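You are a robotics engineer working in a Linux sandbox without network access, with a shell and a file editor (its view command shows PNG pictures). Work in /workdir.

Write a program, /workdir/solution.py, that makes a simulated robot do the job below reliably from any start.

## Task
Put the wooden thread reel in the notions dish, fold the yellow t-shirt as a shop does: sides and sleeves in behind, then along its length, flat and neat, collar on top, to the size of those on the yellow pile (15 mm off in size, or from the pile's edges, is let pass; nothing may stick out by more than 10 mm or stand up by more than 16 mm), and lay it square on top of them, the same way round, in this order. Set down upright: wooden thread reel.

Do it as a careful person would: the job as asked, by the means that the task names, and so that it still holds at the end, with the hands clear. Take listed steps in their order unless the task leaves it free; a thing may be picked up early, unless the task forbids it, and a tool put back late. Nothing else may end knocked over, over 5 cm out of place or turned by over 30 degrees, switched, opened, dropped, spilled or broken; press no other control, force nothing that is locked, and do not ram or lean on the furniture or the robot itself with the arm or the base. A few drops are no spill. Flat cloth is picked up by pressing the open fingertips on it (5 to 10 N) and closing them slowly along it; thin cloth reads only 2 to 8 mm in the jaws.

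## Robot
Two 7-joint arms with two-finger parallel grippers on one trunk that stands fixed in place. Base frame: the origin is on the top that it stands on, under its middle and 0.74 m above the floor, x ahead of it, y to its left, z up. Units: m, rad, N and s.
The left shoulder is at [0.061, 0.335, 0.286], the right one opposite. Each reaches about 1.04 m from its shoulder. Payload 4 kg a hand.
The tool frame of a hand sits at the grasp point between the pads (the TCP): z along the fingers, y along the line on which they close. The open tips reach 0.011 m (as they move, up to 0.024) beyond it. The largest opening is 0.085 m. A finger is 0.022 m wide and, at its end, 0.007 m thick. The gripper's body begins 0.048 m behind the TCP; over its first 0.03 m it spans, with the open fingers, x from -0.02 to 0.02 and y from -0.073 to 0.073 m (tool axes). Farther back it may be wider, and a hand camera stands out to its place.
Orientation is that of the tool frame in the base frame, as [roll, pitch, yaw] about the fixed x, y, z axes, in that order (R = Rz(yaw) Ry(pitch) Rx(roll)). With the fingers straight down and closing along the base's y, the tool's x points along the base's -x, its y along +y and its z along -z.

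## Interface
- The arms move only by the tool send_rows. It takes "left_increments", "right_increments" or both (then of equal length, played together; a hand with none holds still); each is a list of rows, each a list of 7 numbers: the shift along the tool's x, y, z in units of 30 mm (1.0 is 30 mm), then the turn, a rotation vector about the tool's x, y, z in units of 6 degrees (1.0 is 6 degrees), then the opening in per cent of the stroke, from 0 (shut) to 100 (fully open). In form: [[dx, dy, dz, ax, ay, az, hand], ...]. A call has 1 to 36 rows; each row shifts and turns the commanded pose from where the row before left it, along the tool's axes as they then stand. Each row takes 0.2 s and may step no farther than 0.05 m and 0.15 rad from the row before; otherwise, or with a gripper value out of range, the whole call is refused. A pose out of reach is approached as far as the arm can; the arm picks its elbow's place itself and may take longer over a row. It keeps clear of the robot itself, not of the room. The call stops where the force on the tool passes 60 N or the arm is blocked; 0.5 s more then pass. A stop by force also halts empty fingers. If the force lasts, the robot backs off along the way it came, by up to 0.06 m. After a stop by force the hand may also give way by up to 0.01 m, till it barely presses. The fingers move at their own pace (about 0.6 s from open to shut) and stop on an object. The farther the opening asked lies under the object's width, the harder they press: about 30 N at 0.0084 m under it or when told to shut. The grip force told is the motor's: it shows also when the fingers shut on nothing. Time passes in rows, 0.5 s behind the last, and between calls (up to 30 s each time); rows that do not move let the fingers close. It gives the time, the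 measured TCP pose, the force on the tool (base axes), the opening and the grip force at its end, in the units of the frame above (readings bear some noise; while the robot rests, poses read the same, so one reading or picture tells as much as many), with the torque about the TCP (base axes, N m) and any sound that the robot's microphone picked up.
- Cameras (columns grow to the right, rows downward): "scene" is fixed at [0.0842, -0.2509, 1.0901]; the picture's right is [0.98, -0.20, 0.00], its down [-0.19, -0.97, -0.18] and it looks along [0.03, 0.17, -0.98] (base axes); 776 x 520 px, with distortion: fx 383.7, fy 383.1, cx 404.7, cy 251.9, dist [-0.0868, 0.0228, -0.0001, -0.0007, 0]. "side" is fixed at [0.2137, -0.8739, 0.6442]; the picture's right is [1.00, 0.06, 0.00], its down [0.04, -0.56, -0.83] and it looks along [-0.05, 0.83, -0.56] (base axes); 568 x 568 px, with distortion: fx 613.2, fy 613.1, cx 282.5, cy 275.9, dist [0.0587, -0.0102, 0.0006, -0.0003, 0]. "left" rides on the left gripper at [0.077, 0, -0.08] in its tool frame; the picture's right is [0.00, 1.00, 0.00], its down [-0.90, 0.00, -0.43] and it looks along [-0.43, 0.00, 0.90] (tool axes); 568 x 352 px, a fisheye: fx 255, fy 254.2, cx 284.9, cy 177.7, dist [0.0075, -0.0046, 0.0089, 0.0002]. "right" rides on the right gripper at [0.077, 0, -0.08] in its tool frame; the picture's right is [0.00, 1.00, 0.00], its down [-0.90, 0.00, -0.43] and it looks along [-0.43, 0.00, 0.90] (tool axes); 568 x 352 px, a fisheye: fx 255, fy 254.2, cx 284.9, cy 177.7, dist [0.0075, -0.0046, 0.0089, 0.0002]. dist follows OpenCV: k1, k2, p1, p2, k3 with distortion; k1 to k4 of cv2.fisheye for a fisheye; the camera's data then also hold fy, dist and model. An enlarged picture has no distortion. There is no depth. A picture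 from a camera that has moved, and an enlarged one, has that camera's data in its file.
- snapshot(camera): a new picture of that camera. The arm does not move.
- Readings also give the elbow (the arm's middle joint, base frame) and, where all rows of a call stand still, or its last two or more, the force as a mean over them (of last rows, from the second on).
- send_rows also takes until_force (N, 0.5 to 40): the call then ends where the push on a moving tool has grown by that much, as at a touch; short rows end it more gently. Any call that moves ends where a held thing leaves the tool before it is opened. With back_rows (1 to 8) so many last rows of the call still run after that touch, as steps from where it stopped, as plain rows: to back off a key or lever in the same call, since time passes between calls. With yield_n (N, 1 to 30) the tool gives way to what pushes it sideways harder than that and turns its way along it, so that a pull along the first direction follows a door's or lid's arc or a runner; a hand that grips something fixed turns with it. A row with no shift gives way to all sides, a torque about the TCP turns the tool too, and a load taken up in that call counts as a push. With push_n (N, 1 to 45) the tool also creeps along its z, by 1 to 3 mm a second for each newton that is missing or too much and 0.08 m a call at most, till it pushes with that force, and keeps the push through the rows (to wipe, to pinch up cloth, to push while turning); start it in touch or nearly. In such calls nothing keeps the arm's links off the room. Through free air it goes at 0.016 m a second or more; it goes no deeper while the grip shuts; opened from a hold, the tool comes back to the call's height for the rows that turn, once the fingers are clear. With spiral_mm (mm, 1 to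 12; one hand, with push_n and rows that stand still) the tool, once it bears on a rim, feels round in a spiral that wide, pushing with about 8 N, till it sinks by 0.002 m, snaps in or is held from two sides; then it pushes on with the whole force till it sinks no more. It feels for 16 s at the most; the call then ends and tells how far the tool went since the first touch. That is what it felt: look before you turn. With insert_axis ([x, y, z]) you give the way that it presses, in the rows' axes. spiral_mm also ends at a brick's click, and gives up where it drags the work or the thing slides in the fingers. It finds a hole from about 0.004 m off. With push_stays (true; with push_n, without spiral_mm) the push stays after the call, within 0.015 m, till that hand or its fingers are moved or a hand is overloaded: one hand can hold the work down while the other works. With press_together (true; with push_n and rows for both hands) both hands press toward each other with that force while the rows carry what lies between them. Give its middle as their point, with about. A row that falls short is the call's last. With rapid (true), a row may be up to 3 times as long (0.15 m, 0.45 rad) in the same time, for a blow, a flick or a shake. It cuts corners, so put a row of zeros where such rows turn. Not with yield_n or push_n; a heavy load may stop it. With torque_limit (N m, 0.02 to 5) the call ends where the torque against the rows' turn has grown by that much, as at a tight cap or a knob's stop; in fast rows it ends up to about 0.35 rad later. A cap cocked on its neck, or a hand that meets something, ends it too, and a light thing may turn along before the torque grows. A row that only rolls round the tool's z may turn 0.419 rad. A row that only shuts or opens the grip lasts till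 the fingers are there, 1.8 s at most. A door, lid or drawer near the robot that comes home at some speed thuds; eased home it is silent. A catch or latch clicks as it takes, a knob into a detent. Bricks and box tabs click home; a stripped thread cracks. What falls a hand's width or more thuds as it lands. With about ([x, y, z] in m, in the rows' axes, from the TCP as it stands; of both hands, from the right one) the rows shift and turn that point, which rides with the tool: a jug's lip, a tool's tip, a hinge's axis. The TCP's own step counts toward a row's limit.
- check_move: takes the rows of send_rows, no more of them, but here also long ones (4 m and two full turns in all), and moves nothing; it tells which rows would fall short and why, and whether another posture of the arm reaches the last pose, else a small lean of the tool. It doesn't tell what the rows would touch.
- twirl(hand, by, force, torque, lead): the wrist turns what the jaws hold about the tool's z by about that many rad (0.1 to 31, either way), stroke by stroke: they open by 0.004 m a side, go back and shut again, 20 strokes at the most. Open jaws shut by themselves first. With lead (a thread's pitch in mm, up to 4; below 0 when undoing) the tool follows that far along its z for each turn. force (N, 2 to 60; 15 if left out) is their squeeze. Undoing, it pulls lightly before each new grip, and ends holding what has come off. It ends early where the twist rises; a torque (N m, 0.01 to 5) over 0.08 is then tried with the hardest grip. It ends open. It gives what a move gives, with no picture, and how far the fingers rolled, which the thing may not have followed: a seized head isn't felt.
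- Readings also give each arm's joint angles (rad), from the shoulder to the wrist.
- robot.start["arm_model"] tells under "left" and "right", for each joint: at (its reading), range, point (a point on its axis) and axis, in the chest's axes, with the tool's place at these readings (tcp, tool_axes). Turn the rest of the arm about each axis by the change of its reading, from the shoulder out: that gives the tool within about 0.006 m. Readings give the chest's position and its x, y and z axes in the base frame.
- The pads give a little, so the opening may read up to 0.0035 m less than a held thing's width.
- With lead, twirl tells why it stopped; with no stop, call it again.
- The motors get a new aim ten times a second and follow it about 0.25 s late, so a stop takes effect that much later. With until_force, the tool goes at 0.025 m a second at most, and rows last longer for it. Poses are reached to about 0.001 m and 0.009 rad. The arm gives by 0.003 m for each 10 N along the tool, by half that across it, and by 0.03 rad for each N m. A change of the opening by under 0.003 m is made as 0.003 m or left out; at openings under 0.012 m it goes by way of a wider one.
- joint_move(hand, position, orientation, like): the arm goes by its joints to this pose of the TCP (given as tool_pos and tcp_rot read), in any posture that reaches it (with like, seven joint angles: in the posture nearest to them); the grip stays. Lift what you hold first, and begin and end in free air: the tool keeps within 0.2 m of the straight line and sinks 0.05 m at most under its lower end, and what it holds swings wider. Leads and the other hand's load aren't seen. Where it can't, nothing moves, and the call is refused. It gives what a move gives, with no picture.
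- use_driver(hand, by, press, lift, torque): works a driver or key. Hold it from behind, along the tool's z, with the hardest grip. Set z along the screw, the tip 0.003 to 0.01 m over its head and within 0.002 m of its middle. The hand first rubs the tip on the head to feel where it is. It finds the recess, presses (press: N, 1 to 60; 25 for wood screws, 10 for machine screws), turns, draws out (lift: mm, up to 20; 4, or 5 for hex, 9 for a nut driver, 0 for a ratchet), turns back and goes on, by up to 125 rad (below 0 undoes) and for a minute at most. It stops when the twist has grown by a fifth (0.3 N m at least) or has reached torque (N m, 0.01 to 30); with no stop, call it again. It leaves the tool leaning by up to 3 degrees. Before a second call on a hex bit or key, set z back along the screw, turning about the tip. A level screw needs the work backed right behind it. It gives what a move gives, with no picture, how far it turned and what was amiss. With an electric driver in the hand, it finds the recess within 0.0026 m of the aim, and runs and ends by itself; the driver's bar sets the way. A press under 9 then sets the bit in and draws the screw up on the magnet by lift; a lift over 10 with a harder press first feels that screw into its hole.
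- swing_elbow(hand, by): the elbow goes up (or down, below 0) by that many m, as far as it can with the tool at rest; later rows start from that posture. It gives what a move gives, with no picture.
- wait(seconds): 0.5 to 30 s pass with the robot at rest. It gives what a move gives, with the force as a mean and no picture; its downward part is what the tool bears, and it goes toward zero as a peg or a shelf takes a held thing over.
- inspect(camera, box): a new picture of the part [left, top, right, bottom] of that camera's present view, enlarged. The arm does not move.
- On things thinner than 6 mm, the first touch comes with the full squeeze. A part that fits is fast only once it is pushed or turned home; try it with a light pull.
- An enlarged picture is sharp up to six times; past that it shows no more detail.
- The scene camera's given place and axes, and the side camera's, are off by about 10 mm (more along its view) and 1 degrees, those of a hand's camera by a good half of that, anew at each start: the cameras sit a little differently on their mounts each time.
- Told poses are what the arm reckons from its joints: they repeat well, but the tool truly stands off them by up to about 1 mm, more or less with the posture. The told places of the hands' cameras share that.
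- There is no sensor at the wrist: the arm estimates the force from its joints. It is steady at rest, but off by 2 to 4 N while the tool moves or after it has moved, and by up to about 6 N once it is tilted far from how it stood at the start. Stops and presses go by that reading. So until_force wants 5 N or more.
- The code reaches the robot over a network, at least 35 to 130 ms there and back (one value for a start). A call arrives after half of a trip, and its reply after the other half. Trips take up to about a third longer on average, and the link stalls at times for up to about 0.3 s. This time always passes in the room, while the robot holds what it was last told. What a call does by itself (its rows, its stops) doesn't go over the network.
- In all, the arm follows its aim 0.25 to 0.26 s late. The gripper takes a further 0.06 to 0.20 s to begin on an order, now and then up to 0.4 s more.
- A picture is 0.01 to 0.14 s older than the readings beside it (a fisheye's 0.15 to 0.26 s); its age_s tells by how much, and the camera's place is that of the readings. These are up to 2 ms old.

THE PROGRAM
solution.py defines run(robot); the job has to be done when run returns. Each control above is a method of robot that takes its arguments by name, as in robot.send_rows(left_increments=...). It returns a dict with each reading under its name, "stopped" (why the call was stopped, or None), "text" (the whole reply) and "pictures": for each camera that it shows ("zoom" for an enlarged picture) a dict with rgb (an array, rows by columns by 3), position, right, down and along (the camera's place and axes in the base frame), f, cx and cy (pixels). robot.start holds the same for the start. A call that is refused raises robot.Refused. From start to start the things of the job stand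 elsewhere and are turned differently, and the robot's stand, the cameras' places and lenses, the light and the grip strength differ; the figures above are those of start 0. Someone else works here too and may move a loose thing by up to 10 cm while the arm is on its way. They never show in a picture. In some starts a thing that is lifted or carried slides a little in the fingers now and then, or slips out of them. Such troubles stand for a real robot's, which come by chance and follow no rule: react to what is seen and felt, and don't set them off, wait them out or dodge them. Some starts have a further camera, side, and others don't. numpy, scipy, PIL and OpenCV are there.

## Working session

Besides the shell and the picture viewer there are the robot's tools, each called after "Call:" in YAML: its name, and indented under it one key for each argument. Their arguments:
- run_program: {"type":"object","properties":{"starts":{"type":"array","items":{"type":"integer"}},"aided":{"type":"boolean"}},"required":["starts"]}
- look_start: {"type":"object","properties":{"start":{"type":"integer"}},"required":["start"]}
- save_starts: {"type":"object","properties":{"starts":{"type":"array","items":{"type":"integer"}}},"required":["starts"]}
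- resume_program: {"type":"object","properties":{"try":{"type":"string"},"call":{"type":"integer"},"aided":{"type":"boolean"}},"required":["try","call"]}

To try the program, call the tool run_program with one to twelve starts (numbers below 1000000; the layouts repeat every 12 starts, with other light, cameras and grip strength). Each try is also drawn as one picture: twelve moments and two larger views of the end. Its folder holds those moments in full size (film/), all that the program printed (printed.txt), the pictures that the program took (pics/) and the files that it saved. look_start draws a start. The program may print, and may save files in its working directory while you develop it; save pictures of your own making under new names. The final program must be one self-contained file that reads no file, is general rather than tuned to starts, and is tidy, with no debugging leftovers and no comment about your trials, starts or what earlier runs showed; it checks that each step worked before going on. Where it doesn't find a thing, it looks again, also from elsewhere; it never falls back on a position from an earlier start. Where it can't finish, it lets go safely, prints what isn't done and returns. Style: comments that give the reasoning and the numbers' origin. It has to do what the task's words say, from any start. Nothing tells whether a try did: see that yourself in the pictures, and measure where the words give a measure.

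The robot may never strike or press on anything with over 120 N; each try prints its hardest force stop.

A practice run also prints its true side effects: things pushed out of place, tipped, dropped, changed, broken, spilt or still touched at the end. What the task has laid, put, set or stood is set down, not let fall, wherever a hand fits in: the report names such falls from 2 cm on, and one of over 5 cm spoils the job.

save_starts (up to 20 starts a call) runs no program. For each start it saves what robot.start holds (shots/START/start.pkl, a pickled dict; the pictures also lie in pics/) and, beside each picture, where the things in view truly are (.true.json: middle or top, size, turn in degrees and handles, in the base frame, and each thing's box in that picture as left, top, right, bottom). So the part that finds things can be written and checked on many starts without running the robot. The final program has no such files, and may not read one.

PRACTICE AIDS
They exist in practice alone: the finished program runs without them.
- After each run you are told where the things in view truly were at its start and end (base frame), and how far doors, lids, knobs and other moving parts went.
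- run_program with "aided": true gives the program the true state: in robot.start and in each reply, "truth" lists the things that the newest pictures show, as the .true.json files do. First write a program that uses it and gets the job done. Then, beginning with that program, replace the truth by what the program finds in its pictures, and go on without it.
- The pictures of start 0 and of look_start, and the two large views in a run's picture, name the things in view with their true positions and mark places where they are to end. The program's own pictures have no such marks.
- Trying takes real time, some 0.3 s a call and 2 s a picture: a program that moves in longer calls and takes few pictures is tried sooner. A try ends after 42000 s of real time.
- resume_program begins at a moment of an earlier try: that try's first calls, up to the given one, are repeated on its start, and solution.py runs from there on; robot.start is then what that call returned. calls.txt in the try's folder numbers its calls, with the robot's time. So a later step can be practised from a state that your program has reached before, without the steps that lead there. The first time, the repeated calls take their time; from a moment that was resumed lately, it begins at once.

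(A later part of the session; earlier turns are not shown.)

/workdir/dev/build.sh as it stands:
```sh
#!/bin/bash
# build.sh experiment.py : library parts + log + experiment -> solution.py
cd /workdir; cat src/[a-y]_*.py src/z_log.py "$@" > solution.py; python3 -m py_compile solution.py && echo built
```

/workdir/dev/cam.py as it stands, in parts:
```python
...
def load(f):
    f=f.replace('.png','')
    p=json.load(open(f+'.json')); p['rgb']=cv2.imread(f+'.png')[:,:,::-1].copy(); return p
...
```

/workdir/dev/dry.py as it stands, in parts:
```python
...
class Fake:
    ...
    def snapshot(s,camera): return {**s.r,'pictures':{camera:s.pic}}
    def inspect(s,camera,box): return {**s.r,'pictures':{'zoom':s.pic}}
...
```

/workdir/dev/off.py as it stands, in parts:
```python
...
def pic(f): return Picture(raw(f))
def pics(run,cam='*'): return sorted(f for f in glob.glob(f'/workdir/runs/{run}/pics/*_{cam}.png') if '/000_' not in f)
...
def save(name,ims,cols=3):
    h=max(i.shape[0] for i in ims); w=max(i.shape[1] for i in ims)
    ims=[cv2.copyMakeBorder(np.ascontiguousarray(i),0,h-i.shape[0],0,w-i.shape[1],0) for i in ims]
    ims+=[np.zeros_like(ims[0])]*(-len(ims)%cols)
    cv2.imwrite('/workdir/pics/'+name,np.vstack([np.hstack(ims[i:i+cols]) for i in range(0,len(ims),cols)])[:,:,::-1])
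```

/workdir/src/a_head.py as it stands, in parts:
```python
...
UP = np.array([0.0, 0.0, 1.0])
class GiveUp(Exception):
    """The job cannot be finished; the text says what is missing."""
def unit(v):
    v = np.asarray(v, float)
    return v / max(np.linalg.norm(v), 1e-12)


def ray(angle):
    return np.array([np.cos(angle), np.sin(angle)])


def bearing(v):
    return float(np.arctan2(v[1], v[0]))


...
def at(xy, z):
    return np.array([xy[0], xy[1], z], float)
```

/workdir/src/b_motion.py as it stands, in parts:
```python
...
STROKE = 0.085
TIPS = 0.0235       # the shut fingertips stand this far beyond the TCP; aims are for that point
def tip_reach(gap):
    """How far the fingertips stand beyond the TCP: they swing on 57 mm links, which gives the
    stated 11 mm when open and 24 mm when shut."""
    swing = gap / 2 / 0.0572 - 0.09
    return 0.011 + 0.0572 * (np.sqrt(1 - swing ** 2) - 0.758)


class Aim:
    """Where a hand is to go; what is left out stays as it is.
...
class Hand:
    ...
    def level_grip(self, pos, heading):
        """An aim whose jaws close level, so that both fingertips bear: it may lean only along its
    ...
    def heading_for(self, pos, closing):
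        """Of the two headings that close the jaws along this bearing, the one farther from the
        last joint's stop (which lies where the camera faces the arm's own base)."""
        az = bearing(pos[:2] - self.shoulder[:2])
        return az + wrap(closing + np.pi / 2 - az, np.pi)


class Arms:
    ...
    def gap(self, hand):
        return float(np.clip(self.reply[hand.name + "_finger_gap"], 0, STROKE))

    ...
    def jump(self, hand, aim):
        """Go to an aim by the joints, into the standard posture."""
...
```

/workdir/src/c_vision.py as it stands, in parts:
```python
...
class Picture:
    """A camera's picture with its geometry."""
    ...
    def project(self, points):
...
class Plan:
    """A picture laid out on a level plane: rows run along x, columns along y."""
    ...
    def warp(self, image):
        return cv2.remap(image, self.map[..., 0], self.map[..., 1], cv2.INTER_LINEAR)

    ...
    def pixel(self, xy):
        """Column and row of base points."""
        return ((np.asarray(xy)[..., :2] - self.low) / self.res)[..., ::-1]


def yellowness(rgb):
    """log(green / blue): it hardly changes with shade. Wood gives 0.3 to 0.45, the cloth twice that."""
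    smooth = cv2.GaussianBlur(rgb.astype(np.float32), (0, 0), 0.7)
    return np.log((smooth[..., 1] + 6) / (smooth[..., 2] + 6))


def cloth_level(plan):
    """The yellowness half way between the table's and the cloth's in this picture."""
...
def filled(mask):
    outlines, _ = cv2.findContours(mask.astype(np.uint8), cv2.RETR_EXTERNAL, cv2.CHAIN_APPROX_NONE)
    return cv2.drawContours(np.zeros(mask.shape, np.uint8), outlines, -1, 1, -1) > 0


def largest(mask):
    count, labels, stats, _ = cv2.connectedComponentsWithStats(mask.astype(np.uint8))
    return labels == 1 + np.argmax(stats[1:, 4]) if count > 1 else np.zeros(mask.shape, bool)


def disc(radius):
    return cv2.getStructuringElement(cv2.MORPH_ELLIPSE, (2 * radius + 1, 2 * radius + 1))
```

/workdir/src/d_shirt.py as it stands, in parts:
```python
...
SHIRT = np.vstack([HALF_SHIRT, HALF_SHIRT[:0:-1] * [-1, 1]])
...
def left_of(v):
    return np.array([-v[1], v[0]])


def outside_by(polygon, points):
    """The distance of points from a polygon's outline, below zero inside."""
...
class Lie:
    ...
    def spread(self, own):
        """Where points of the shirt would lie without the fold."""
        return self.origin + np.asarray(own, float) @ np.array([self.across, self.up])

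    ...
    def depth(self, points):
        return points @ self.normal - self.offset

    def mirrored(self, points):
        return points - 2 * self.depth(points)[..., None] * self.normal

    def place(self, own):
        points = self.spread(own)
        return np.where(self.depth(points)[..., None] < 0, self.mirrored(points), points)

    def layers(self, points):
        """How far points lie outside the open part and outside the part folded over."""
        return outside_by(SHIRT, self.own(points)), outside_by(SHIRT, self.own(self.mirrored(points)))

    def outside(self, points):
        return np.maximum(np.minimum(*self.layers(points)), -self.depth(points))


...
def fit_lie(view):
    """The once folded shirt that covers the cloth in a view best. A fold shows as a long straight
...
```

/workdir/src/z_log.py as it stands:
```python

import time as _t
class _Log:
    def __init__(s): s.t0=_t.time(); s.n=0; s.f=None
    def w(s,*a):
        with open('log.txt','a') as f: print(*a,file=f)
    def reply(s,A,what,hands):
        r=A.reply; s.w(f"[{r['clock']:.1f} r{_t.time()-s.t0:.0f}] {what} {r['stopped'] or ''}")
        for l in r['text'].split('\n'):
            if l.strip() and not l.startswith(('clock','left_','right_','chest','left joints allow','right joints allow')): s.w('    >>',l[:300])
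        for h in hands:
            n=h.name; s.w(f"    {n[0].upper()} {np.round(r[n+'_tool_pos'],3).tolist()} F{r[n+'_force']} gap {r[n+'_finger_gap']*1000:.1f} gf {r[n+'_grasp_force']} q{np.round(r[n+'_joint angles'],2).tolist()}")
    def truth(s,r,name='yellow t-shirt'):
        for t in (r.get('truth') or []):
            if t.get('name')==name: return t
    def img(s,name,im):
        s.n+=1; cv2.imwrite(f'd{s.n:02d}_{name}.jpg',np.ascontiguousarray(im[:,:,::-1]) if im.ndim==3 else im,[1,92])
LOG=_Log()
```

View /workdir/pics/a.png

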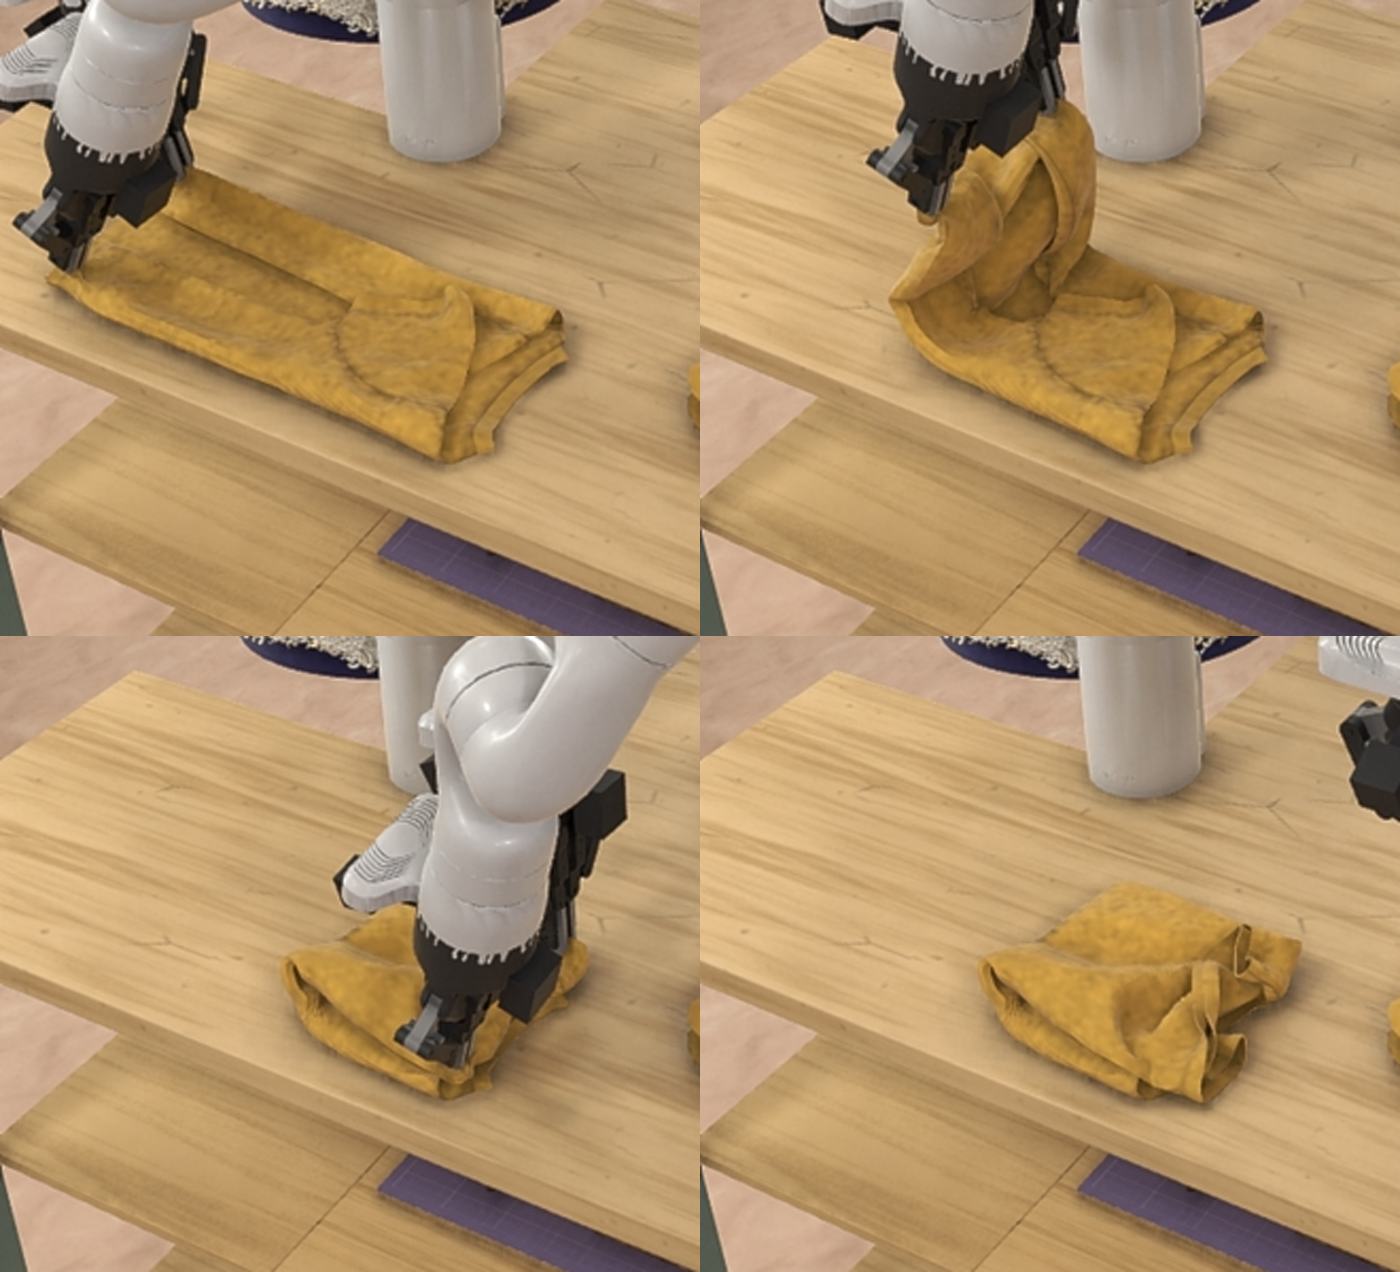

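```bash
cd /workdir
cat > src/g_fold.py <<'E'


# --------------------------------------------------------------------------------------------
# Handling the shirt
# --------------------------------------------------------------------------------------------

FRONT = 0.415           # the table's front edge; the right half of the table is free up to there
NEAR_LINE = 0.125       # cloth is drawn up to here: the right arm's foot reaches to x = 0.106
CREASE = 0.09           # half the width of the shirts on the pile
JAW, BITE = 0.038, 0.022    # a pinch that takes in 30 mm of an edge or more leaves it curled
X_AXIS, Y_AXIS = np.eye(2)
UPRIGHT = (0.0, 0.0)


class Mishap(Exception):
    """A step went wrong in a way that a new look and another attempt can mend."""


class View:
    """The loose shirt as a hand's camera sees it on the table."""

    def __init__(self, picture, pile, z=0.005, res=0.002):
        self.plan = plan = Plan(picture, (-0.10, -0.70), (0.52, 0.26), z, res)
        tint = yellowness(picture.rgb)
        level = cloth_level(plan)
        mask = (tint > level).astype(np.uint8)
        cv2.fillConvexPoly(mask, cv2.convexHull(np.round(picture.project(pile.box(0.012))).astype(np.int32)), 0)
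        mask = largest(cv2.morphologyEx((plan.warp(mask * 255) > 127).astype(np.uint8), cv2.MORPH_OPEN, disc(1)))
        # The white print on the chest belongs to the shirt, also where it lies at an edge.
        white = (plan.warp(tint) < 0.3 * level) & (plan.rgb.min(2) > 110) & (plan.x < FRONT)
        white &= cv2.morphologyEx(mask.astype(np.uint8), cv2.MORPH_CLOSE, disc(int(0.045 / res))) > 0
        white = largest(white)
        self.print_area = white.sum() * res ** 2
        if self.print_area > 2e-4:
            mask |= cv2.morphologyEx((mask | white).astype(np.uint8), cv2.MORPH_CLOSE, disc(int(0.008 / res))) > 0
        self.mask = filled(mask)
        self.cloth = plan.points(self.mask)
        rim = self.mask & (cv2.erode(self.mask.astype(np.uint8), disc(1)) == 0)
        self.outline = plan.points(rim & (plan.x < FRONT))[::3]
        self.area = self.mask.sum() * res ** 2

    def overlap(self, outside):
        """How well a shape matches the cloth on the table (common area over joint area)."""
        points = np.column_stack([self.plan.x[::3, ::3].ravel(), self.plan.y[::3, ::3].ravel()])
        on_table = points[:, 0] < FRONT
        shape, seen = (outside(points) < 0) & on_table, self.mask[::3, ::3].ravel() & on_table
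        return (shape & seen).sum() / max((shape | seen).sum(), 1)

    def edge(self, point, out, width=0.006):
        """Where the cloth ends on the line through a point."""
        line = self.cloth[np.abs((self.cloth - point) @ left_of(out)) < width]
        if not len(line):
            raise Mishap("no cloth lies where an edge was expected")
        return point + out * ((line - point) @ out).max()

    def tip(self, way, near=None):
        """The cloth's farthest point along a way (near a place, if given), and how it points."""
        cloth = self.cloth if near is None else self.cloth[np.linalg.norm(self.cloth - near, axis=1) < 0.04]
        cloth = cloth[cloth[:, 0] < FRONT]
        if not len(cloth):
            raise Mishap("no cloth lies where a corner was expected")
        end = cloth[(cloth @ way).argmax()]
        return end, unit(end - self.cloth[np.linalg.norm(self.cloth - end, axis=1) < 0.045].mean(0))


class Tailor:
    """Spreads the shirt, folds it and lays it on the pile."""

    def __init__(self, arms, eyes, pile):
        self.arms, self.eyes, self.pile = arms, eyes, pile
        self.left, self.right = arms.left, arms.right

    # ---- small steps

    def go(self, *legs):
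        if not self.arms.go(*legs):
            raise Mishap(self.arms.reply["stopped"] or "a hand did not get to its place")

    def holds(self, hand):
        """Empty jaws read 0, one layer of cloth reads about 1 mm."""
        return hand.aim.gap == 0 and self.arms.gap(hand) > 0.0005

    def carry(self, *legs):
        self.go(*legs)
        if not all(self.holds(h) for h in (self.left, self.right) if h in legs[-1]):
            raise Mishap("the cloth is no longer in the fingers")

    def grip(self, hand, point, out, heading=None):
        """A level pinch about a point, with the jaws closing along `out`."""
        if heading is None:
            heading = hand.heading_for(at(point, 0), bearing(out))
        return hand.level_grip(at(point, 0), heading)

    def pinch(self, aims, gap=JAW, floor=0.0):
        """Press the open fingertips on the cloth and close them slowly. The arm gives 0.3 mm for
        each newton, so an order 1.5 mm under the surface presses with 5 to 10 N."""
        def low(aim, above, opening, aside=0.0):
            lean = np.linalg.norm(aim.lean)
            corner = 0.011 * np.sin(abs(aim.lean @ ray(aim.heading)))      # of a leaning finger, 22 mm wide
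            return at(aim.pos[:2] + aside * ray(aim.heading),
                      floor + above + (tip_reach(opening) - TIPS) * np.cos(lean) + corner)

        self.go({h: Aim(low(a, 0.075, gap), a.heading, gap, a.lean) for h, a in aims.items()},
                {h: Aim(low(a, 0.025, gap)) for h, a in aims.items()},
                {**{h: Aim(low(a, -0.0015, gap)) for h, a in aims.items()}, "speed": 0.05})
        # The rows sway by a millimetre, since a row that only shuts the grip lasts up to 1.8 s.
        self.carry(*[{h: Aim(low(a, -0.0015, gap * f, aside), gap=gap * f) for h, a in aims.items()}
                     for f, aside in ((0.8, 0.0013), (0.6, 0), (0.4, -0.0013), (0.2, 0), (0, 0.0013), (0, 0))])

    def release(self, ways, sweep, opening=0.026):
        """Open a little and slide off along the cloth's way, which strokes the pinched edge flat."""
        self.go({**{h: Aim(h.aim.pos + at(w * 0.004, 0), gap=opening) for h, w in ways.items()}, "time": 0.6},
                {**{h: Aim(h.aim.pos + at(w * sweep, 0)) for h, w in ways.items()}, "speed": 0.08},
                {h: Aim(h.aim.pos + at(w * sweep, 0.06)) for h, w in ways.items()})

    def look(self, z=0.005, res=0.002):
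        """Both hands go clear, and the right one looks down on the working place."""
        self.arms.go({h: Aim(at(h.aim.pos, max(0.12, h.aim.pos[2]))) for h in (self.left, self.right)},
                     {self.left: Aim((0.40, 0.12, 0.26), 0.0, STROKE, UPRIGHT),
                      self.right: Aim((0.30, -0.31, 0.34), 0.0, STROKE, UPRIGHT)})
        view = View(self.eyes.take(self.right), self.pile, z, res)
        LOG.view(view)  #DEV
        return view

    def clear_of_pile(self, low_x, high_x):
        """The y up to which the table is free between two x."""
        rim = self.pile.rim(0.008)
        return rim[(rim[:, 0] > low_x) & (rim[:, 0] < high_x), 1].min(initial=0.03)

    # ---- spreading

    def pinch_tip(self, hand, view, way):
        end, out = view.tip(way)
        self.pinch({hand: self.grip(hand, end - 0.016 * out, left_of(out))}, 0.045)

    def trail(self):
        """Let the shirt hang from the right hand and draw it out along the table. Its lowest point
        ends farthest from the hand, and that is always a corner of the hem or a sleeve."""
        right = self.right
        self.carry({right: Aim(at(right.aim.pos, 0.10))}, {right: Aim((0.31, -0.14, 0.54), 0.0, None, UPRIGHT)})
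        self.carry({right: Aim((0.31, -0.60, 0.06))})

    def turn_end_for_end(self, view, way):
        """Take the tip that lies farthest along a way and trail the shirt from it."""
        self.pinch_tip(self.right, view, way)
        self.trail()

    def let_go(self, hand):
        self.arms.go({hand: Aim(hand.aim.pos - 0.015 * UP, gap=0.04), "time": 0.4},
                     {hand: Aim(hand.aim.pos + 0.03 * UP, gap=0.06), "time": 0.4})

    def lay_across(self):
        """With one corner in the right hand, the left takes the opposite one. Held by both, the
        shirt hangs in two flat halves, and is laid so, folded along its diagonal."""
        left, right = self.left, self.right
        self.carry({left: Aim((0.31, -0.12, 0.28), 0.0, STROKE, UPRIGHT), right: Aim()} if False else {right: Aim()}) if False else None
        self.go({left: Aim((0.31, -0.12, 0.28), 0.0, STROKE, UPRIGHT)})
        view = View(self.eyes.take(left), self.pile)
        LOG.view(view)  #DEV
        self.pinch_tip(left, view, Y_AXIS)
        span = np.linalg.norm((left.aim.pos - right.aim.pos)[:2])

        def both(x, z, span, skew=0.0):
            return {left: Aim((x - skew, -0.335 + span / 2, z), -np.pi / 2, None, UPRIGHT),
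                    right: Aim((x + skew, -0.335 - span / 2, z), -np.pi / 2, None, UPRIGHT)}

        self.carry(both(0.40, 0.25, span), both(0.47, 0.28, span))
        self.arms.go(both(0.47, 0.28, min(span + 0.10, 0.50)), until_force=5)
        span = np.linalg.norm(left.aim.pos - right.aim.pos) - 0.02
        LOG.w('span', span)  #DEV
        self.carry(both(0.47, 0.12, span), {**both(0.13, 0.03, span, 0.02), "speed": 0.2})
        self.release({left: -X_AXIS, right: -X_AXIS}, 0.012, 0.035)

    def side_holds(self, lie):
        """The sides whose shoulder and hem corner lie free, each with the bearing from the one to the other."""
        holds = []
        for side in (1, -1):
            own = np.array([(0.118 * side, -0.055), (0.125 * side, -0.378)])
            points = lie.place(own)
            beneath = np.where(lie.depth(lie.spread(own))[:, None] < 0, lie.own(points), lie.own(lie.mirrored(points)))
            free = (outside_by(SHIRT, beneath) > 0.015) | (np.linalg.norm(beneath - own, axis=1) < 0.05)
            if free.all() and points[:, 0].max() < FRONT - 0.02:
                holds.append((side, points[1] - points[0]))
        return holds

    def hang_and_lay(self, span, heading_left, heading_right):
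        """Hang the shirt in front of the table by its side, hem in the left hand, and draw it over
        the edge toward the robot. The edge smooths it, and the face that looked outward ends on top."""
        left, right = self.left, self.right
        along = ray(np.radians(100))     # a slant keeps the right hand off its own arm's foot
        out = -left_of(along)
        y = min(self.clear_of_pile(0.05, FRONT) - 0.04, -0.11)
        ends = {left: np.array([NEAR_LINE, -0.33]) + along * (y + 0.33) / along[1]}
        ends[right] = ends[left] - along * span
        headings = {left: heading_left, right: heading_right}
        self.carry({h: Aim(at(h.aim.pos, 0.04)) for h in ends},
                   {h: Aim((0.47, y - span * (h is right), 0.27), headings[h], None, UPRIGHT) for h in ends},
                   {h: Aim((0.48, y - span * (h is right), 0.09)) for h in ends})
        LOG.side(self)  #DEV
        self.carry({**{h: Aim(at(ends[h] + out * 0.16, 0.04)) for h in ends}, "speed": 0.2},
                   {**{h: Aim(at(ends[h], 0.012), headings[h] + np.radians(10)) for h in ends}, "speed": 0.15})
        self.release({h: -out for h in ends}, 0.016, 0.03)

    def lay_by_side(self, view, lie, side):
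        """Hold a shoulder and the hem's corner under it: so the shirt falls open."""
        def direction(own, way):
            return unit(lie.place([np.add(own, np.multiply(way, 0.002))])[0] - lie.place([own])[0])

        shoulder, corner = (0.118 * side, -0.055), (0.125 * side, -0.378)
        out = direction(shoulder, (0.42 * side, 0.91))
        top = view.edge(lie.place([shoulder])[0], out)
        if np.linalg.norm(top - lie.place([shoulder])[0]) > 0.05:
            raise Mishap("the shoulder does not lie at the cloth's edge")
        hem, hem_out = view.tip(direction(corner, (0.7 * side, -0.7)), lie.place([corner])[0])
        aims = {self.left: self.grip(self.left, hem - 0.018 * hem_out, left_of(hem_out)),
                self.right: self.grip(self.right, top - 0.017 * out, left_of(out))}
        LOG.mark(view, aims, lie)  #DEV
        self.pinch(aims, 0.042)
        self.hang_and_lay(0.315, -np.pi / 2, -np.pi / 2)

    def far_side(self, lie):
        """The side of the shirt that lies open and away from the robot, if the rest is fit for a crease."""
        side = np.sign(lie.across[0])
        line = lie.spread([(CREASE * side, -0.04), (CREASE * side, -0.375)])
        clear = lie.depth(line).min() > 0.06 and lie.layers(line)[1].min() > 0.015
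        return side if clear and line[:, 0].max() < FRONT - 0.025 and lie.up[1] < -0.8 else 0

    def lay_by_crease(self, view, lie, side):
        """Pinch up both ends of the far side's crease and lay the shirt by them. That turns the
        shirt over, and the side beyond the crease comes to lie folded on top."""
        shoulder = view.edge(lie.spread((CREASE * side, -0.06)), lie.up) - 0.02 * lie.up
        hem = view.edge(lie.spread((CREASE * side, -0.33)), -lie.up) + 0.014 * lie.up
        aims = {self.left: self.grip(self.left, hem, lie.across, bearing(lie.up)),
                self.right: self.grip(self.right, shoulder, lie.across, bearing(lie.up))}
        LOG.mark(view, aims, lie)  #DEV
        self.pinch(aims, 0.04)
        self.hang_and_lay(0.338, -np.pi / 2, -np.pi / 2)

    # ---- folding

    def fold_far_side(self, view, lie, side):
        """Take the far sleeve and the hem's corner, draw the shirt to the front of the table,
        and fold that side over at the pile's width from the first crease."""
        left, right = self.left, self.right
        out, along = lie.normal, left_of(lie.normal)
        corner = view.tip(out + along, lie.spread((0.13 * side, -0.38)))[0]
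        points = {left: view.edge(corner - 0.018 * along - 0.03 * out, out, 0.004) - BITE * out,
                  right: view.edge(lie.spread((0.15 * side, -0.145)), out, 0.004) - BITE * out}
        # The crease's rounding and the parting stroke take 8 mm off the width.
        flaps = {h: (p - view.edge(p, -out, 0.02)) @ out - (2 * CREASE + 0.008) for h, p in points.items()}
        aims = {h: self.grip(h, p + out * JAW / 2, out, bearing(-along)) for h, p in points.items()}
        LOG.mark(view, aims, lie); LOG.w('flaps', list(flaps.values()))  #DEV
        self.pinch(aims)
        y = min(self.clear_of_pile(0.2, FRONT) - 0.04, -0.09)
        span = (points[left] - points[right]) @ along + 0.004
        ends = {h: np.array([FRONT - 0.02 + flaps[h], y - span * (h is right)]) for h in points}
        arc = [{**{h: Aim(at(ends[h] + X_AXIS * (flaps[h] - 0.003) * (np.cos(a) - 1), 0.014 + 0.7 * flaps[h] * np.sin(a)))
                   for h in ends}, "speed": 0.15} for a in np.radians(np.arange(30, 181, 30))]
        self.carry({h: Aim(at(h.aim.pos, 0.015)) for h in ends},
                   {**{h: Aim(at(ends[h], 0.015), -np.pi / 2) for h in ends}, "speed": 0.12}, *arc)
        self.release({h: -X_AXIS for h in ends}, 0.031)

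    def make_strip(self):
        """Work on the shirt until both sides are folded in behind. Each round begins with a look,
        and takes the shortest way on from how the shirt lies."""
        left, right = self.left, self.right
        trailed = 0
        for _ in range(9):
            view = self.look()
            lie = fit_lie(view) if view.area > 0.05 else None
            LOG.w('lie', view.area, view.print_area, lie and (lie.match, lie.values.round(3)))  #DEV
            try:
                known = lie is not None and lie.match > 0.83
                side = self.far_side(lie) if known else 0
                holds = [s for s, line in self.side_holds(lie) if line[1] > 0.12] if known else []
                if side and self.near_side_folded(lie) and view.print_area < 2e-4:
                    LOG.step('far')  #DEV
                    self.fold_far_side(view, lie, side)
                    return
                if side:
                    LOG.step('crease')  #DEV
                    self.lay_by_crease(view, lie, side)
                elif holds:
                    LOG.step('side')  #DEV
                    self.lay_by_side(view, lie, holds[0])
                else:
                    LOG.step('trail')  #DEV
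                    way = Y_AXIS
                    if not trailed:
                        middle, outer = view.cloth.mean(0), view.cloth[view.cloth[:, 0] > 0.2]
                        way = unit(outer[np.linalg.norm(outer - middle, axis=1).argmax()] - middle)
                    self.turn_end_for_end(view, way)
                    trailed += 1
                    if trailed < 2:
                        self.let_go(right)
                    else:
                        LOG.step('across')  #DEV
                        self.lay_across()
            except Mishap as mishap:
                LOG.step(f'MISHAP {mishap}')  #DEV
                self.put_down()
        raise GiveUp("the shirt could not be spread out")

    def near_side_folded(self, lie):
        crease = lie.depth(lie.spread([(0, -0.03), (0, -0.39)]))
        return lie.match > 0.9 and np.abs(crease - CREASE).max() < 0.014

    def put_down(self):
        """After a mishap, lay down gently what is still held, and open."""
        hands = (self.left, self.right)
        holding = [h for h in hands if self.holds(h)]
        empty = [h for h in hands if h not in holding]
        if empty:
            self.arms.go({h: Aim(h.aim.pos + 0.08 * UP, gap=0.05) for h in empty})
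        if holding and max(h.aim.pos[2] for h in holding) > 0.02:
            self.arms.go({h: Aim((min(h.aim.pos[0], 0.25), min(h.aim.pos[1], -0.12), 0.05)) for h in holding})
        for hand in holding:
            self.arms.go({hand: Aim(hand.aim.pos + 0.003 * UP, gap=0.04), "time": 0.4})
E
python3 - <<'E'
s=open('/workdir/src/g_fold.py').read()
s=s.replace("""        self.carry({left: Aim((0.31, -0.12, 0.28), 0.0, STROKE, UPRIGHT), right: Aim()} if False else {right: Aim()}) if False else None\n""","")
open('/workdir/src/g_fold.py','w').write(s)
E
cat > src/e_scene.py <<'E'


# --------------------------------------------------------------------------------------------
# The things on the table
# --------------------------------------------------------------------------------------------

class Eyes:
    def __init__(self, robot, arms):
        self.robot, self.arms = robot, arms

    def take(self, hand):
        reply = self.robot.snapshot(camera=hand.name)
        LOG.seen(reply)  #DEV
        return Picture(reply["pictures"][hand.name])


class Pile:
    """The top shirt of the pile: its middle, the way from its fold to its collar, and its size."""
    WIDTH, LENGTH, TOP = 0.18, 0.199, 0.041

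    def __init__(self, middle, to_collar):
        self.middle, self.up = np.array(middle, float), unit(to_collar)
        self.across = -left_of(self.up)

    def rim(self, margin=0.0):
        signs = np.array([(1, 1), (-1, 1), (-1, -1), (1, -1)])
        corners = self.middle + signs * [self.WIDTH / 2 + margin, self.LENGTH / 2 + margin] @ np.array([self.across, self.up])
        return np.linspace(corners, np.roll(corners, -1, 0), 20, endpoint=False).reshape(-1, 2)

    def box(self, margin):
        return np.array([at(p, z) for p in self.rim(margin) for z in (0, self.TOP)])
E
cat >> src/z_log.py <<'E'
_W=(255,255,255)
_DENSE=np.vstack([np.linspace(a,b,20) for a,b in zip(SHIRT,np.roll(SHIRT,-1,0))])
def _seen(r):
    t=LOG.truth(r)
    if t: LOG.t=t; LOG.w('    T',t['own_corners'],'neck',t['neck'],'open',t['lies_open'],'top',t['top_z'],t['corners'])
def _draw(view,pts=(),lie=None):
    plan=view.plan; im=plan.rgb.copy()
    c,_=cv2.findContours(view.mask.astype(np.uint8),cv2.RETR_LIST,cv2.CHAIN_APPROX_NONE); cv2.drawContours(im,c,-1,(0,90,255),1)
    if lie is not None: cv2.polylines(im,[np.round(plan.pixel(lie.place(_DENSE))).astype(np.int32)],True,(255,0,255),1)
    marks=[(p,_W) for p in pts]
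    if LOG.t: marks+=list(zip(LOG.t['own_corners']+[LOG.t['neck']],[(255,0,0),(255,0,255),(0,160,0),(0,255,255),(0,0,0)]))
    for p,col in marks: cv2.circle(im,tuple(int(round(v)) for v in plan.pixel(p)),3,col,1)
    return im[::-1,::-1]
def _view(view): LOG.img('v',_draw(view))
def _mark(view,aims,lie=None): LOG.n-=1; LOG.img('v',_draw(view,[a.pos for a in aims.values()],lie))
def _step(t): LOG.steps.append(t[:60]); LOG.w('STEP',t)
def _side(T):
    if LOG.zoom: LOG.w('    T ZOOM'); LOG.seen(T.arms.robot.inspect(camera='side',box=[60,160,460,560]))
LOG.t=None; LOG.steps=[]; LOG.zoom=False
LOG.seen,LOG.view,LOG.mark,LOG.step,LOG.side=_seen,_view,_mark,_step,_side
E
cat > dev/x_t.py <<'E'
def tailor(robot,jump=False):
    A=Arms(robot)
    if jump:
        A.jump(A.left,Aim((0.42,0.15,0.28),0.0)); A.jump(A.right,Aim((0.30,-0.31,0.34),0.0))
    p=LOG.truth(robot.start,'folded yellow t-shirt') or LOG.truth(robot.snapshot(camera='scene'),'folded yellow t-shirt')
    return Tailor(A,Eyes(robot,A),Pile(p['centre'][:2],ray(np.radians(p['yaw']+90))))
E
cat > dev/e12.py <<'E'
def run(robot):
    T=tailor(robot,True)
    try: T.make_strip()
    except GiveUp as e: LOG.step('GIVEUP')
    T.look(0.01); print(' '.join(LOG.steps))
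E
dev/build.sh dev/x_t.py dev/e12.py
cat > /tmp/t.py <<'E'
exec(open('/workdir/dev/off.py').read())
os.chdir('/tmp'); ims=[]
for k in range(12):
    T=[t for t in json.load(open(f'/workdir/shots/{k}/pics/000_scene.true.json'))['things'] if t['name']=='folded yellow t-shirt'][0]
    pile=Pile(T['centre'][:2],ray(np.radians(T['yaw']+90)))
    v=View(pic(pics(f'006_start{k}','right')[-1]),pile); lie=fit_lie(v); t=Tailor.__new__(Tailor)
    print(k,round(v.area,3),round(v.print_area*1e4,1),round(lie.match,2),t.far_side(lie),[(s,l.round(2).tolist()) for s,l in t.side_holds(lie)])
    ims.append(_draw(v,[],lie)[20:280,100:])
for i in (-4,-3,-2,-1):
    T=[t for t in json.load(open(f'/workdir/shots/9/pics/000_scene.true.json'))['things'] if t['name']=='folded yellow t-shirt'][0]
    v=View(pic(pics('011_start9','right')[i]),Pile(T['centre'][:2],ray(np.radians(T['yaw']+90)))); lie=fit_lie(v)
    print(i,round(v.area,3),round(v.print_area*1e4,1),round(lie.match,2),lie.depth(lie.spread([(0, -0.03), (0, -0.39)])))
    ims.append(_draw(v,[],lie)[20:280,100:])
save('a.png',ims,4)
E
python3 /tmp/t.py
```

```text
built
0 0.073 0.0 0.93 0 []
1 0.068 0.0 0.9 0 [(1, [-0.18, -0.24])]
2 0.045 0.0 0.68 0 []
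3 0.074 22.0 0.91 0 [(1, [-0.17, -0.23])]
4 0.076 0.3 0.94 0 [(1, [-0.2, -0.25])]
5 0.072 0.0 0.91 0 [(1, [-0.14, -0.29])]
6 0.06 0.0 0.85 0 [(1, [-0.2, -0.25])]
7 0.067 0.0 0.93 0 [(1, [-0.15, -0.29])]
8 0.055 0.0 0.8 0 [(-1, [0.22, -0.21])]
9 0.078 0.0 0.95 0 [(1, [-0.22, -0.23])]
10 0.07 0.0 0.88 0 [(1, [-0.12, -0.18])]
11 0.072 3.4 0.92 0 [(1, [-0.19, -0.26])]
-4 0.106 0.0 0.91 [0.20459056 0.11569272]
-3 0.095 7.0 0.96 [0.08861384 0.09684556]
-2 0.095 0.0 0.97 [0.08858629 0.09792358]
-1 0.061 0.0 0.91 [0.02114506 0.02467377]
```

View /workdir/pics/a.png

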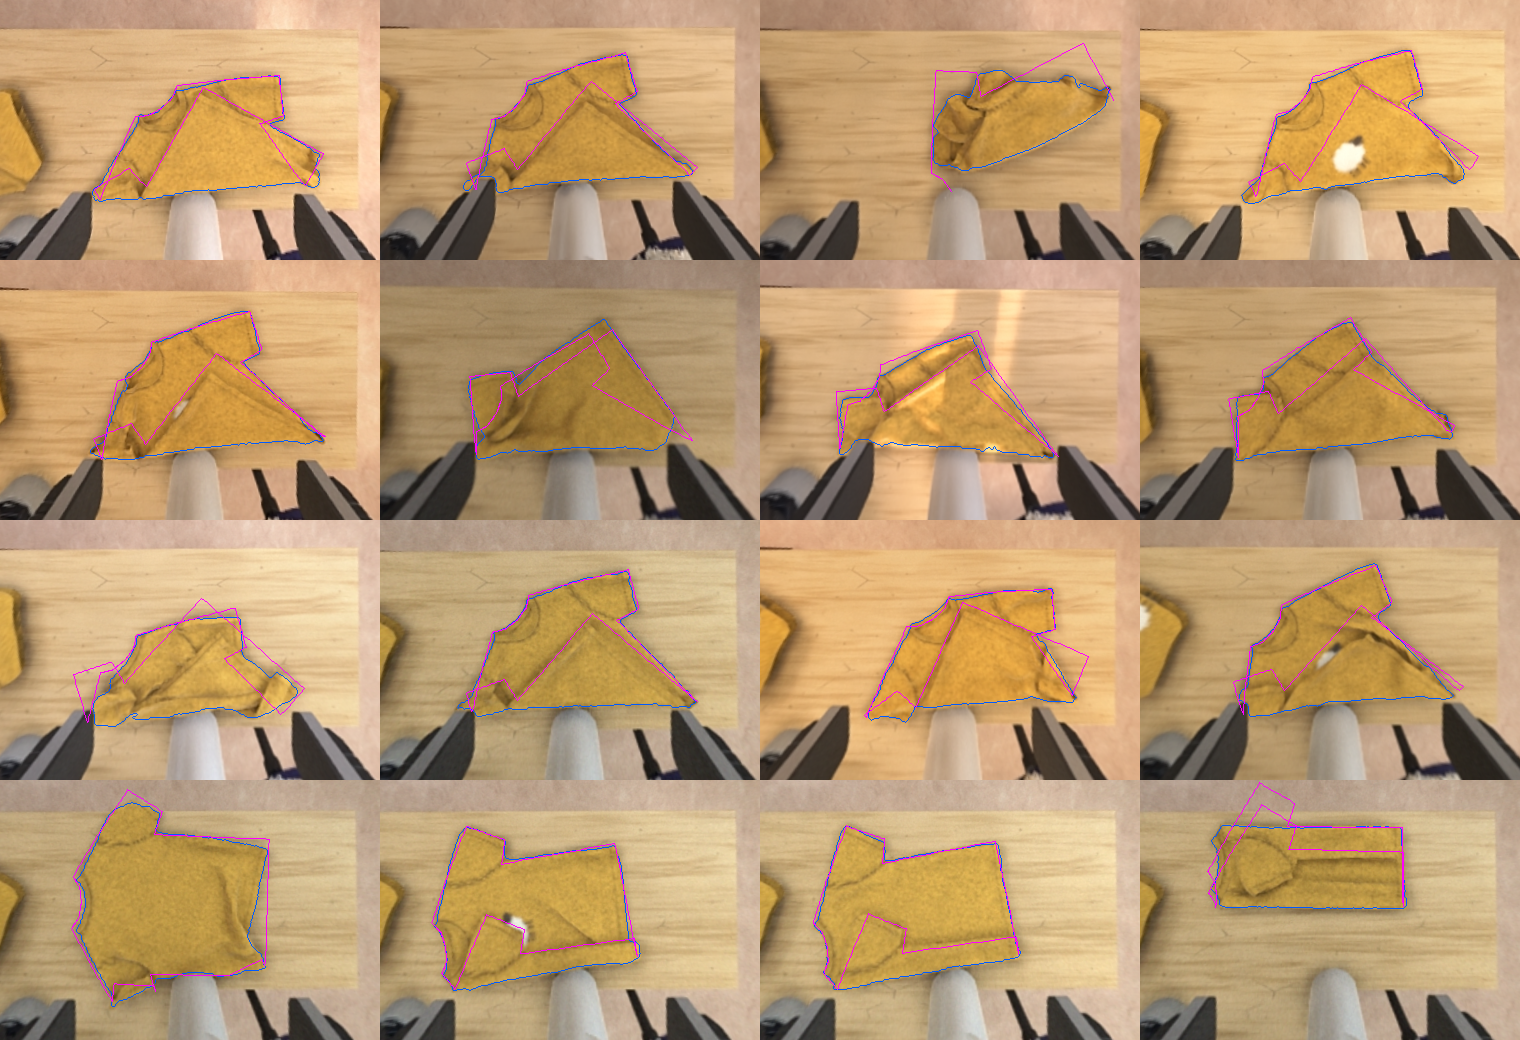

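```bash
cd /workdir; cat > /tmp/t2.py <<'E'
import sys,glob,os,importlib.util,numpy as np
sys.path.insert(0,'/workdir/dev'); from dry import *
for run,i in (('006_start9',-1),('011_start9',-4),('011_start9',-2)):
    f=Fake(9,sorted(glob.glob(f'/workdir/runs/{run}/pics/*_right.png'))[i][:-4])
    spec=importlib.util.spec_from_file_location('sol','/workdir/solution.py'); m=importlib.util.module_from_spec(spec); spec.loader.exec_module(m)
    os.system('rm -rf /tmp/dry; mkdir /tmp/dry'); os.chdir('/tmp/dry'); m.run(f)
    T=m.tailor(f); v=T.look(); lie=m.fit_lie(v)
    for g in (lambda:T.lay_by_side(v,lie,1),lambda:T.lay_by_crease(v,lie,1),lambda:T.fold_far_side(v,lie,-1),T.put_down):
        try: g()
        except m.Mishap as e: print(e)
E
python3 /tmp/t2.py
```

```text
trail trail across trail across trail across trail across trail across trail across trail across trail across GIVEUP
no cloth lies where a corner was expected
trail trail across trail across trail across trail across trail across trail across trail across trail across GIVEUP
trail trail across trail across trail across trail across trail across trail across trail across trail across GIVEUP
```

Call:
run_program:
  starts: [9,5,0,3]
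  aided: true

```text
start 9: the program ran to its end; ended at 207 s after 76 calls; force stops 0; side effects: none; picture: runs/015_start9/film.png
truly, at the start (base frame, m): wooden thread reel middle [0.174, 0.385, 0.025], turned 64.0 degrees; notions dish top [0.284, 0.309, 0.004], turned 98.0 degrees; yellow t-shirt middle [0.271, -0.165, 0.029], its own corners (two of the hem, then the upper outer ends) [[0.334, -0.159, 0.002], [0.297, -0.215, 0.002], [0.254, -0.25, 0.004], [0.255, -0.133, 0.001]], the middle of its top edge [0.246, -0.222, 0.027], 21% lying open; folded yellow t-shirt middle [0.214, 0.108, 0.03], turned 67.0 degrees; folded yellow t-shirt middle [0.227, 0.113, 0.01], turned 64.0 degrees
truly, at the end (base frame, m): wooden thread reel middle [0.174, 0.385, 0.025], turned 64.0 degrees; notions dish top [0.284, 0.309, 0.004], turned 98.0 degrees; yellow t-shirt middle [0.199, -0.329, 0.011], its own corners (two of the hem, then the upper outer ends) [[0.201, -0.281, 0.017], [0.088, -0.128, 0.006], [0.33, -0.288, 0.002], [0.182, -0.559, 0.01]], the middle of its top edge [0.298, -0.387, 0.003], 49% lying open; folded yellow t-shirt middle [0.214, 0.108, 0.03], turned 67.0 degrees; folded yellow t-shirt middle [0.227, 0.113, 0.01], turned 64.0 degrees
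truly, parts that move: dress form torso turns from 0 (shut) to 360 (open) degrees: -0 at the start, -0 to -0 on the way, -0 at the end
trail trail across trail across trail across side MISHAP a hand did not get to its place side MISHAP a hand did not get to its place side MISHAP no cloth lies where a corner was expected side MISHAP a hand did not get to its place trail MISHAP a hand did not get to its place GIVEUP

start 5: the program ran to its end; ended at 177 s after 59 calls; force stops 0; side effects: none; picture: runs/015_start5/film.png
truly, at the start (base frame, m): wooden thread reel middle [0.151, 0.303, 0.025], turned 88.0 degrees; notions dish top [0.296, 0.332, 0.004], turned 80.0 degrees; yellow t-shirt middle [0.213, -0.28, 0.029], its own corners (two of the hem, then the upper outer ends) [[0.268, -0.249, 0.002], [0.257, -0.315, 0.002], [0.232, -0.364, 0.004], [0.185, -0.256, 0.001]], the middle of its top edge [0.213, -0.342, 0.027], 21% lying open; folded yellow t-shirt middle [0.186, 0.117, 0.03], turned 85.0 degrees
truly, at the end (base frame, m): wooden thread reel middle [0.151, 0.303, 0.025], turned 88.0 degrees; notions dish top [0.296, 0.332, 0.004], turned 80.0 degrees; yellow t-shirt middle [0.298, -0.273, 0.006], its own corners (two of the hem, then the upper outer ends) [[0.249, -0.069, 0.009], [0.354, -0.077, 0.013], [0.284, -0.373, 0.019], [0.33, -0.369, 0.009]], the middle of its top edge [0.289, -0.448, 0.002], 60% lying open; folded yellow t-shirt middle [0.186, 0.117, 0.03], turned 85.0 degrees; folded yellow t-shirt middle [0.193, 0.124, 0.01], turned 82.0 degrees; notions dish middle [0.296, 0.332, 0.014], turned 80.0 degrees
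truly, parts that move: dress form torso turns from 0 (shut) to 360 (open) degrees: -0 at the start, -0 to -0 on the way, -0 at the end
trail trail across crease crease crease crease far

start 0: the program ran to its end; ended at 289 s after 96 calls; force stops 0; side effects: none; picture: runs/015_start0/film.png
truly, at the start (base frame, m): wooden thread reel middle [0.191, 0.326, 0.025], turned 66.0 degrees; notions dish top [0.297, 0.296, 0.004], turned 75.0 degrees; yellow t-shirt middle [0.242, -0.264, 0.029], its own corners (two of the hem, then the upper outer ends) [[0.301, -0.241, 0.002], [0.281, -0.305, 0.002], [0.249, -0.35, 0.004], [0.218, -0.237, 0.001]], the middle of its top edge [0.234, -0.325, 0.027], 22% lying open; notions dish middle [0.297, 0.296, 0.014], turned 75.0 degrees; folded yellow t-shirt middle [0.192, 0.058, 0.03], turned 111.0 degrees; folded yellow t-shirt middle [0.196, 0.063, 0.01], turned 109.0 degrees
truly, at the end (base frame, m): wooden thread reel middle [0.191, 0.326, 0.025], turned 66.0 degrees; notions dish top [0.297, 0.296, 0.004], turned 75.0 degrees; yellow t-shirt middle [0.281, -0.294, 0.011], its own corners (two of the hem, then the upper outer ends) [[0.355, -0.265, 0.002], [0.24, -0.146, 0.033], [0.316, -0.369, 0.011], [0.208, -0.447, 0.004]], the middle of its top edge [0.309, -0.433, 0.007], 38% lying open; folded yellow t-shirt middle [0.192, 0.058, 0.03], turned 111.0 degrees; notions dish middle [0.297, 0.296, 0.014], turned 75.0 degrees; folded yellow t-shirt middle [0.196, 0.063, 0.01], turned 109.0 degrees
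truly, parts that move: dress form torso turns from 0 (shut) to 360 (open) degrees: -0 at the start, -0 to -0 on the way, -0 at the end
trail trail across trail across trail across side MISHAP a hand did not get to its place side MISHAP no cloth lies where a corner was expected trail across trail across side MISHAP a hand did not get to its place GIVEUP

start 3: the program ran to its end; ended at 250 s after 81 calls; force stops 0; side effects: none; picture: runs/015_start3/film.png
truly, at the start (base frame, m): wooden thread reel middle [0.192, 0.322, 0.025], turned 50.0 degrees; notions dish top [0.296, 0.346, 0.004], turned 110.0 degrees; yellow t-shirt middle [0.266, -0.247, 0.029], its own corners (two of the hem, then the upper outer ends) [[0.327, -0.231, 0.002], [0.3, -0.292, 0.002], [0.263, -0.333, 0.004], [0.245, -0.217, 0.001]], the middle of its top edge [0.251, -0.307, 0.027], 21% lying open; folded yellow t-shirt middle [0.19, 0.102, 0.03], turned 72.0 degrees; folded yellow t-shirt middle [0.201, 0.108, 0.01], turned 69.0 degrees; notions dish middle [0.296, 0.346, 0.014], turned 110.0 degrees
truly, at the end (base frame, m): wooden thread reel middle [0.192, 0.322, 0.025], turned 50.0 degrees; notions dish top [0.296, 0.346, 0.004], turned 110.0 degrees; yellow t-shirt middle [0.303, -0.261, 0.007], its own corners (two of the hem, then the upper outer ends) [[0.266, -0.064, 0.008], [0.361, -0.071, 0.013], [0.281, -0.344, 0.023], [0.331, -0.365, 0.006]], the middle of its top edge [0.304, -0.438, 0.002], 58% lying open; folded yellow t-shirt middle [0.19, 0.102, 0.03], turned 72.0 degrees; folded yellow t-shirt middle [0.201, 0.108, 0.01], turned 69.0 degrees; notions dish middle [0.296, 0.346, 0.014], turned 110.0 degrees
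truly, parts that move: dress form torso turns from 0 (shut) to 360 (open) degrees: -0 at the start, -0 to -0 on the way, -0 at the end; dress form size wheel turns from 0 (shut) to 360 (open) degrees: -0 at the start, -0 to -0 on the way, -0 at the end
trail trail across trail across trail across side crease far MISHAP a hand did not get to its place far MISHAP a hand did not get to its place far
```

```bash
cd /workdir; cat > dev/rows.py <<'E'
# rows.py TRY [width] [first] [last]: one row of debug views per start
import sys,glob,cv2,numpy as np
runs=sorted(glob.glob(f'/workdir/runs/{sys.argv[1]}*'),key=lambda r:int(r.split('start')[1])); w=int(sys.argv[2]) if len(sys.argv)>2 else 200
a=int(sys.argv[3]) if len(sys.argv)>3 else 0; b=int(sys.argv[4]) if len(sys.argv)>4 else None
rows=[]
for r in runs:
    row=[]
    for f in sorted(glob.glob(r+'/d*.jpg'))[a:b]:
        im=cv2.imread(f); H,W=im.shape[:2]; im=cv2.resize(im[int(H*.08):int(H*.82),int(W*.25):int(W*.97)],(w,int(w*.66)),interpolation=cv2.INTER_AREA)
        cv2.putText(im,r.split('start')[1]+':'+f.split('/')[-1][1:3],(2,11),0,0.4,(0,0,0),1); row.append(im)
    n=1700//w
    rows+=[row[i:i+n] for i in range(0,len(row),n)]
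n=max(map(len,rows)); cv2.imwrite('/workdir/pics/a.png',np.vstack([np.hstack(r+[np.zeros_like(r[0])]*(n-len(r))) for r in rows]))
E
python3 dev/rows.py 015 240; for r in runs/015*; do echo $r; grep -E '^(lie|STEP|flaps|span)' $r/log.txt | sed -E 's/\(np.float64\(([0-9.]{4})[0-9]*\).*/\1/; s/([0-9]\.[0-9]{3})[0-9]+/\1/g' | tr '\n' ' '; echo; done
```

```text
runs/015_start0
lie 0.027 0.0 None STEP trail lie 0.037 0.0 None STEP trail STEP across span 0.381 lie 0.062 0.0 0.89 STEP trail STEP across span 0.452 lie 0.077 0.0 0.94 STEP trail STEP across span 0.437 lie 0.072 0.0 0.88 STEP side STEP MISHAP a hand did not get to its place lie 0.070 0.000 0.84 STEP side STEP MISHAP no cloth lies where a corner was expected lie 0.072 0.0 0.88 STEP trail STEP across span 0.472 lie 0.068 0.0 0.89 STEP trail STEP across span 0.438 lie 0.068 0.0 0.89 STEP side STEP MISHAP a hand did not get to its place STEP GIVEUP 
runs/015_start3
lie 0.027 0.0 None STEP trail lie 0.036 0.0 None STEP trail STEP across span 0.375 lie 0.048 0.0 None STEP trail STEP across span 0.430 lie 0.059 0.000 0.83 STEP trail STEP across span 0.443 lie 0.074 0.0 0.94 STEP side lie 0.103 0.001 0.95 STEP crease lie 0.094 0.0 0.96 STEP far flaps [np.float64(0.017), np.float64(0.093)] STEP MISHAP a hand did not get to its place lie 0.094 0.0 0.95 STEP far flaps [np.float64(0.018), np.float64(0.097)] STEP MISHAP a hand did not get to its place lie 0.094 0.0 0.96 STEP far flaps [np.float64(0.018), np.float64(0.094)] 
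runs/015_start5
lie 0.027 0.0 None STEP trail lie 0.036 0.0 None STEP trail STEP across span 0.308 lie 0.075 0.0 0.91 STEP crease lie 0.094 0.000 0.96 STEP crease lie 0.095 0.0 0.95 STEP crease lie 0.096 0.000 0.96 STEP crease lie 0.095 0.0 0.96 STEP far flaps [np.float64(0.027), np.float64(0.084)] 
runs/015_start9
lie 0.028 0.0 None STEP trail lie 0.035 0.0 None STEP trail STEP across span 0.389 lie 0.063 0.0 0.90 STEP trail STEP across span 0.411 lie 0.077 0.001 0.89 STEP trail STEP across span 0.477 lie 0.074 0.0 0.92 STEP side STEP MISHAP a hand did not get to its place lie 0.074 0.0 0.92 STEP side STEP MISHAP a hand did not get to its place lie 0.069 0.001 0.83 STEP side STEP MISHAP no cloth lies where a corner was expected lie 0.074 0.0 0.92 STEP side STEP MISHAP a hand did not get to its place lie 0.044 3.999e-05 None STEP trail STEP MISHAP a hand did not get to its place STEP GIVEUP 
```

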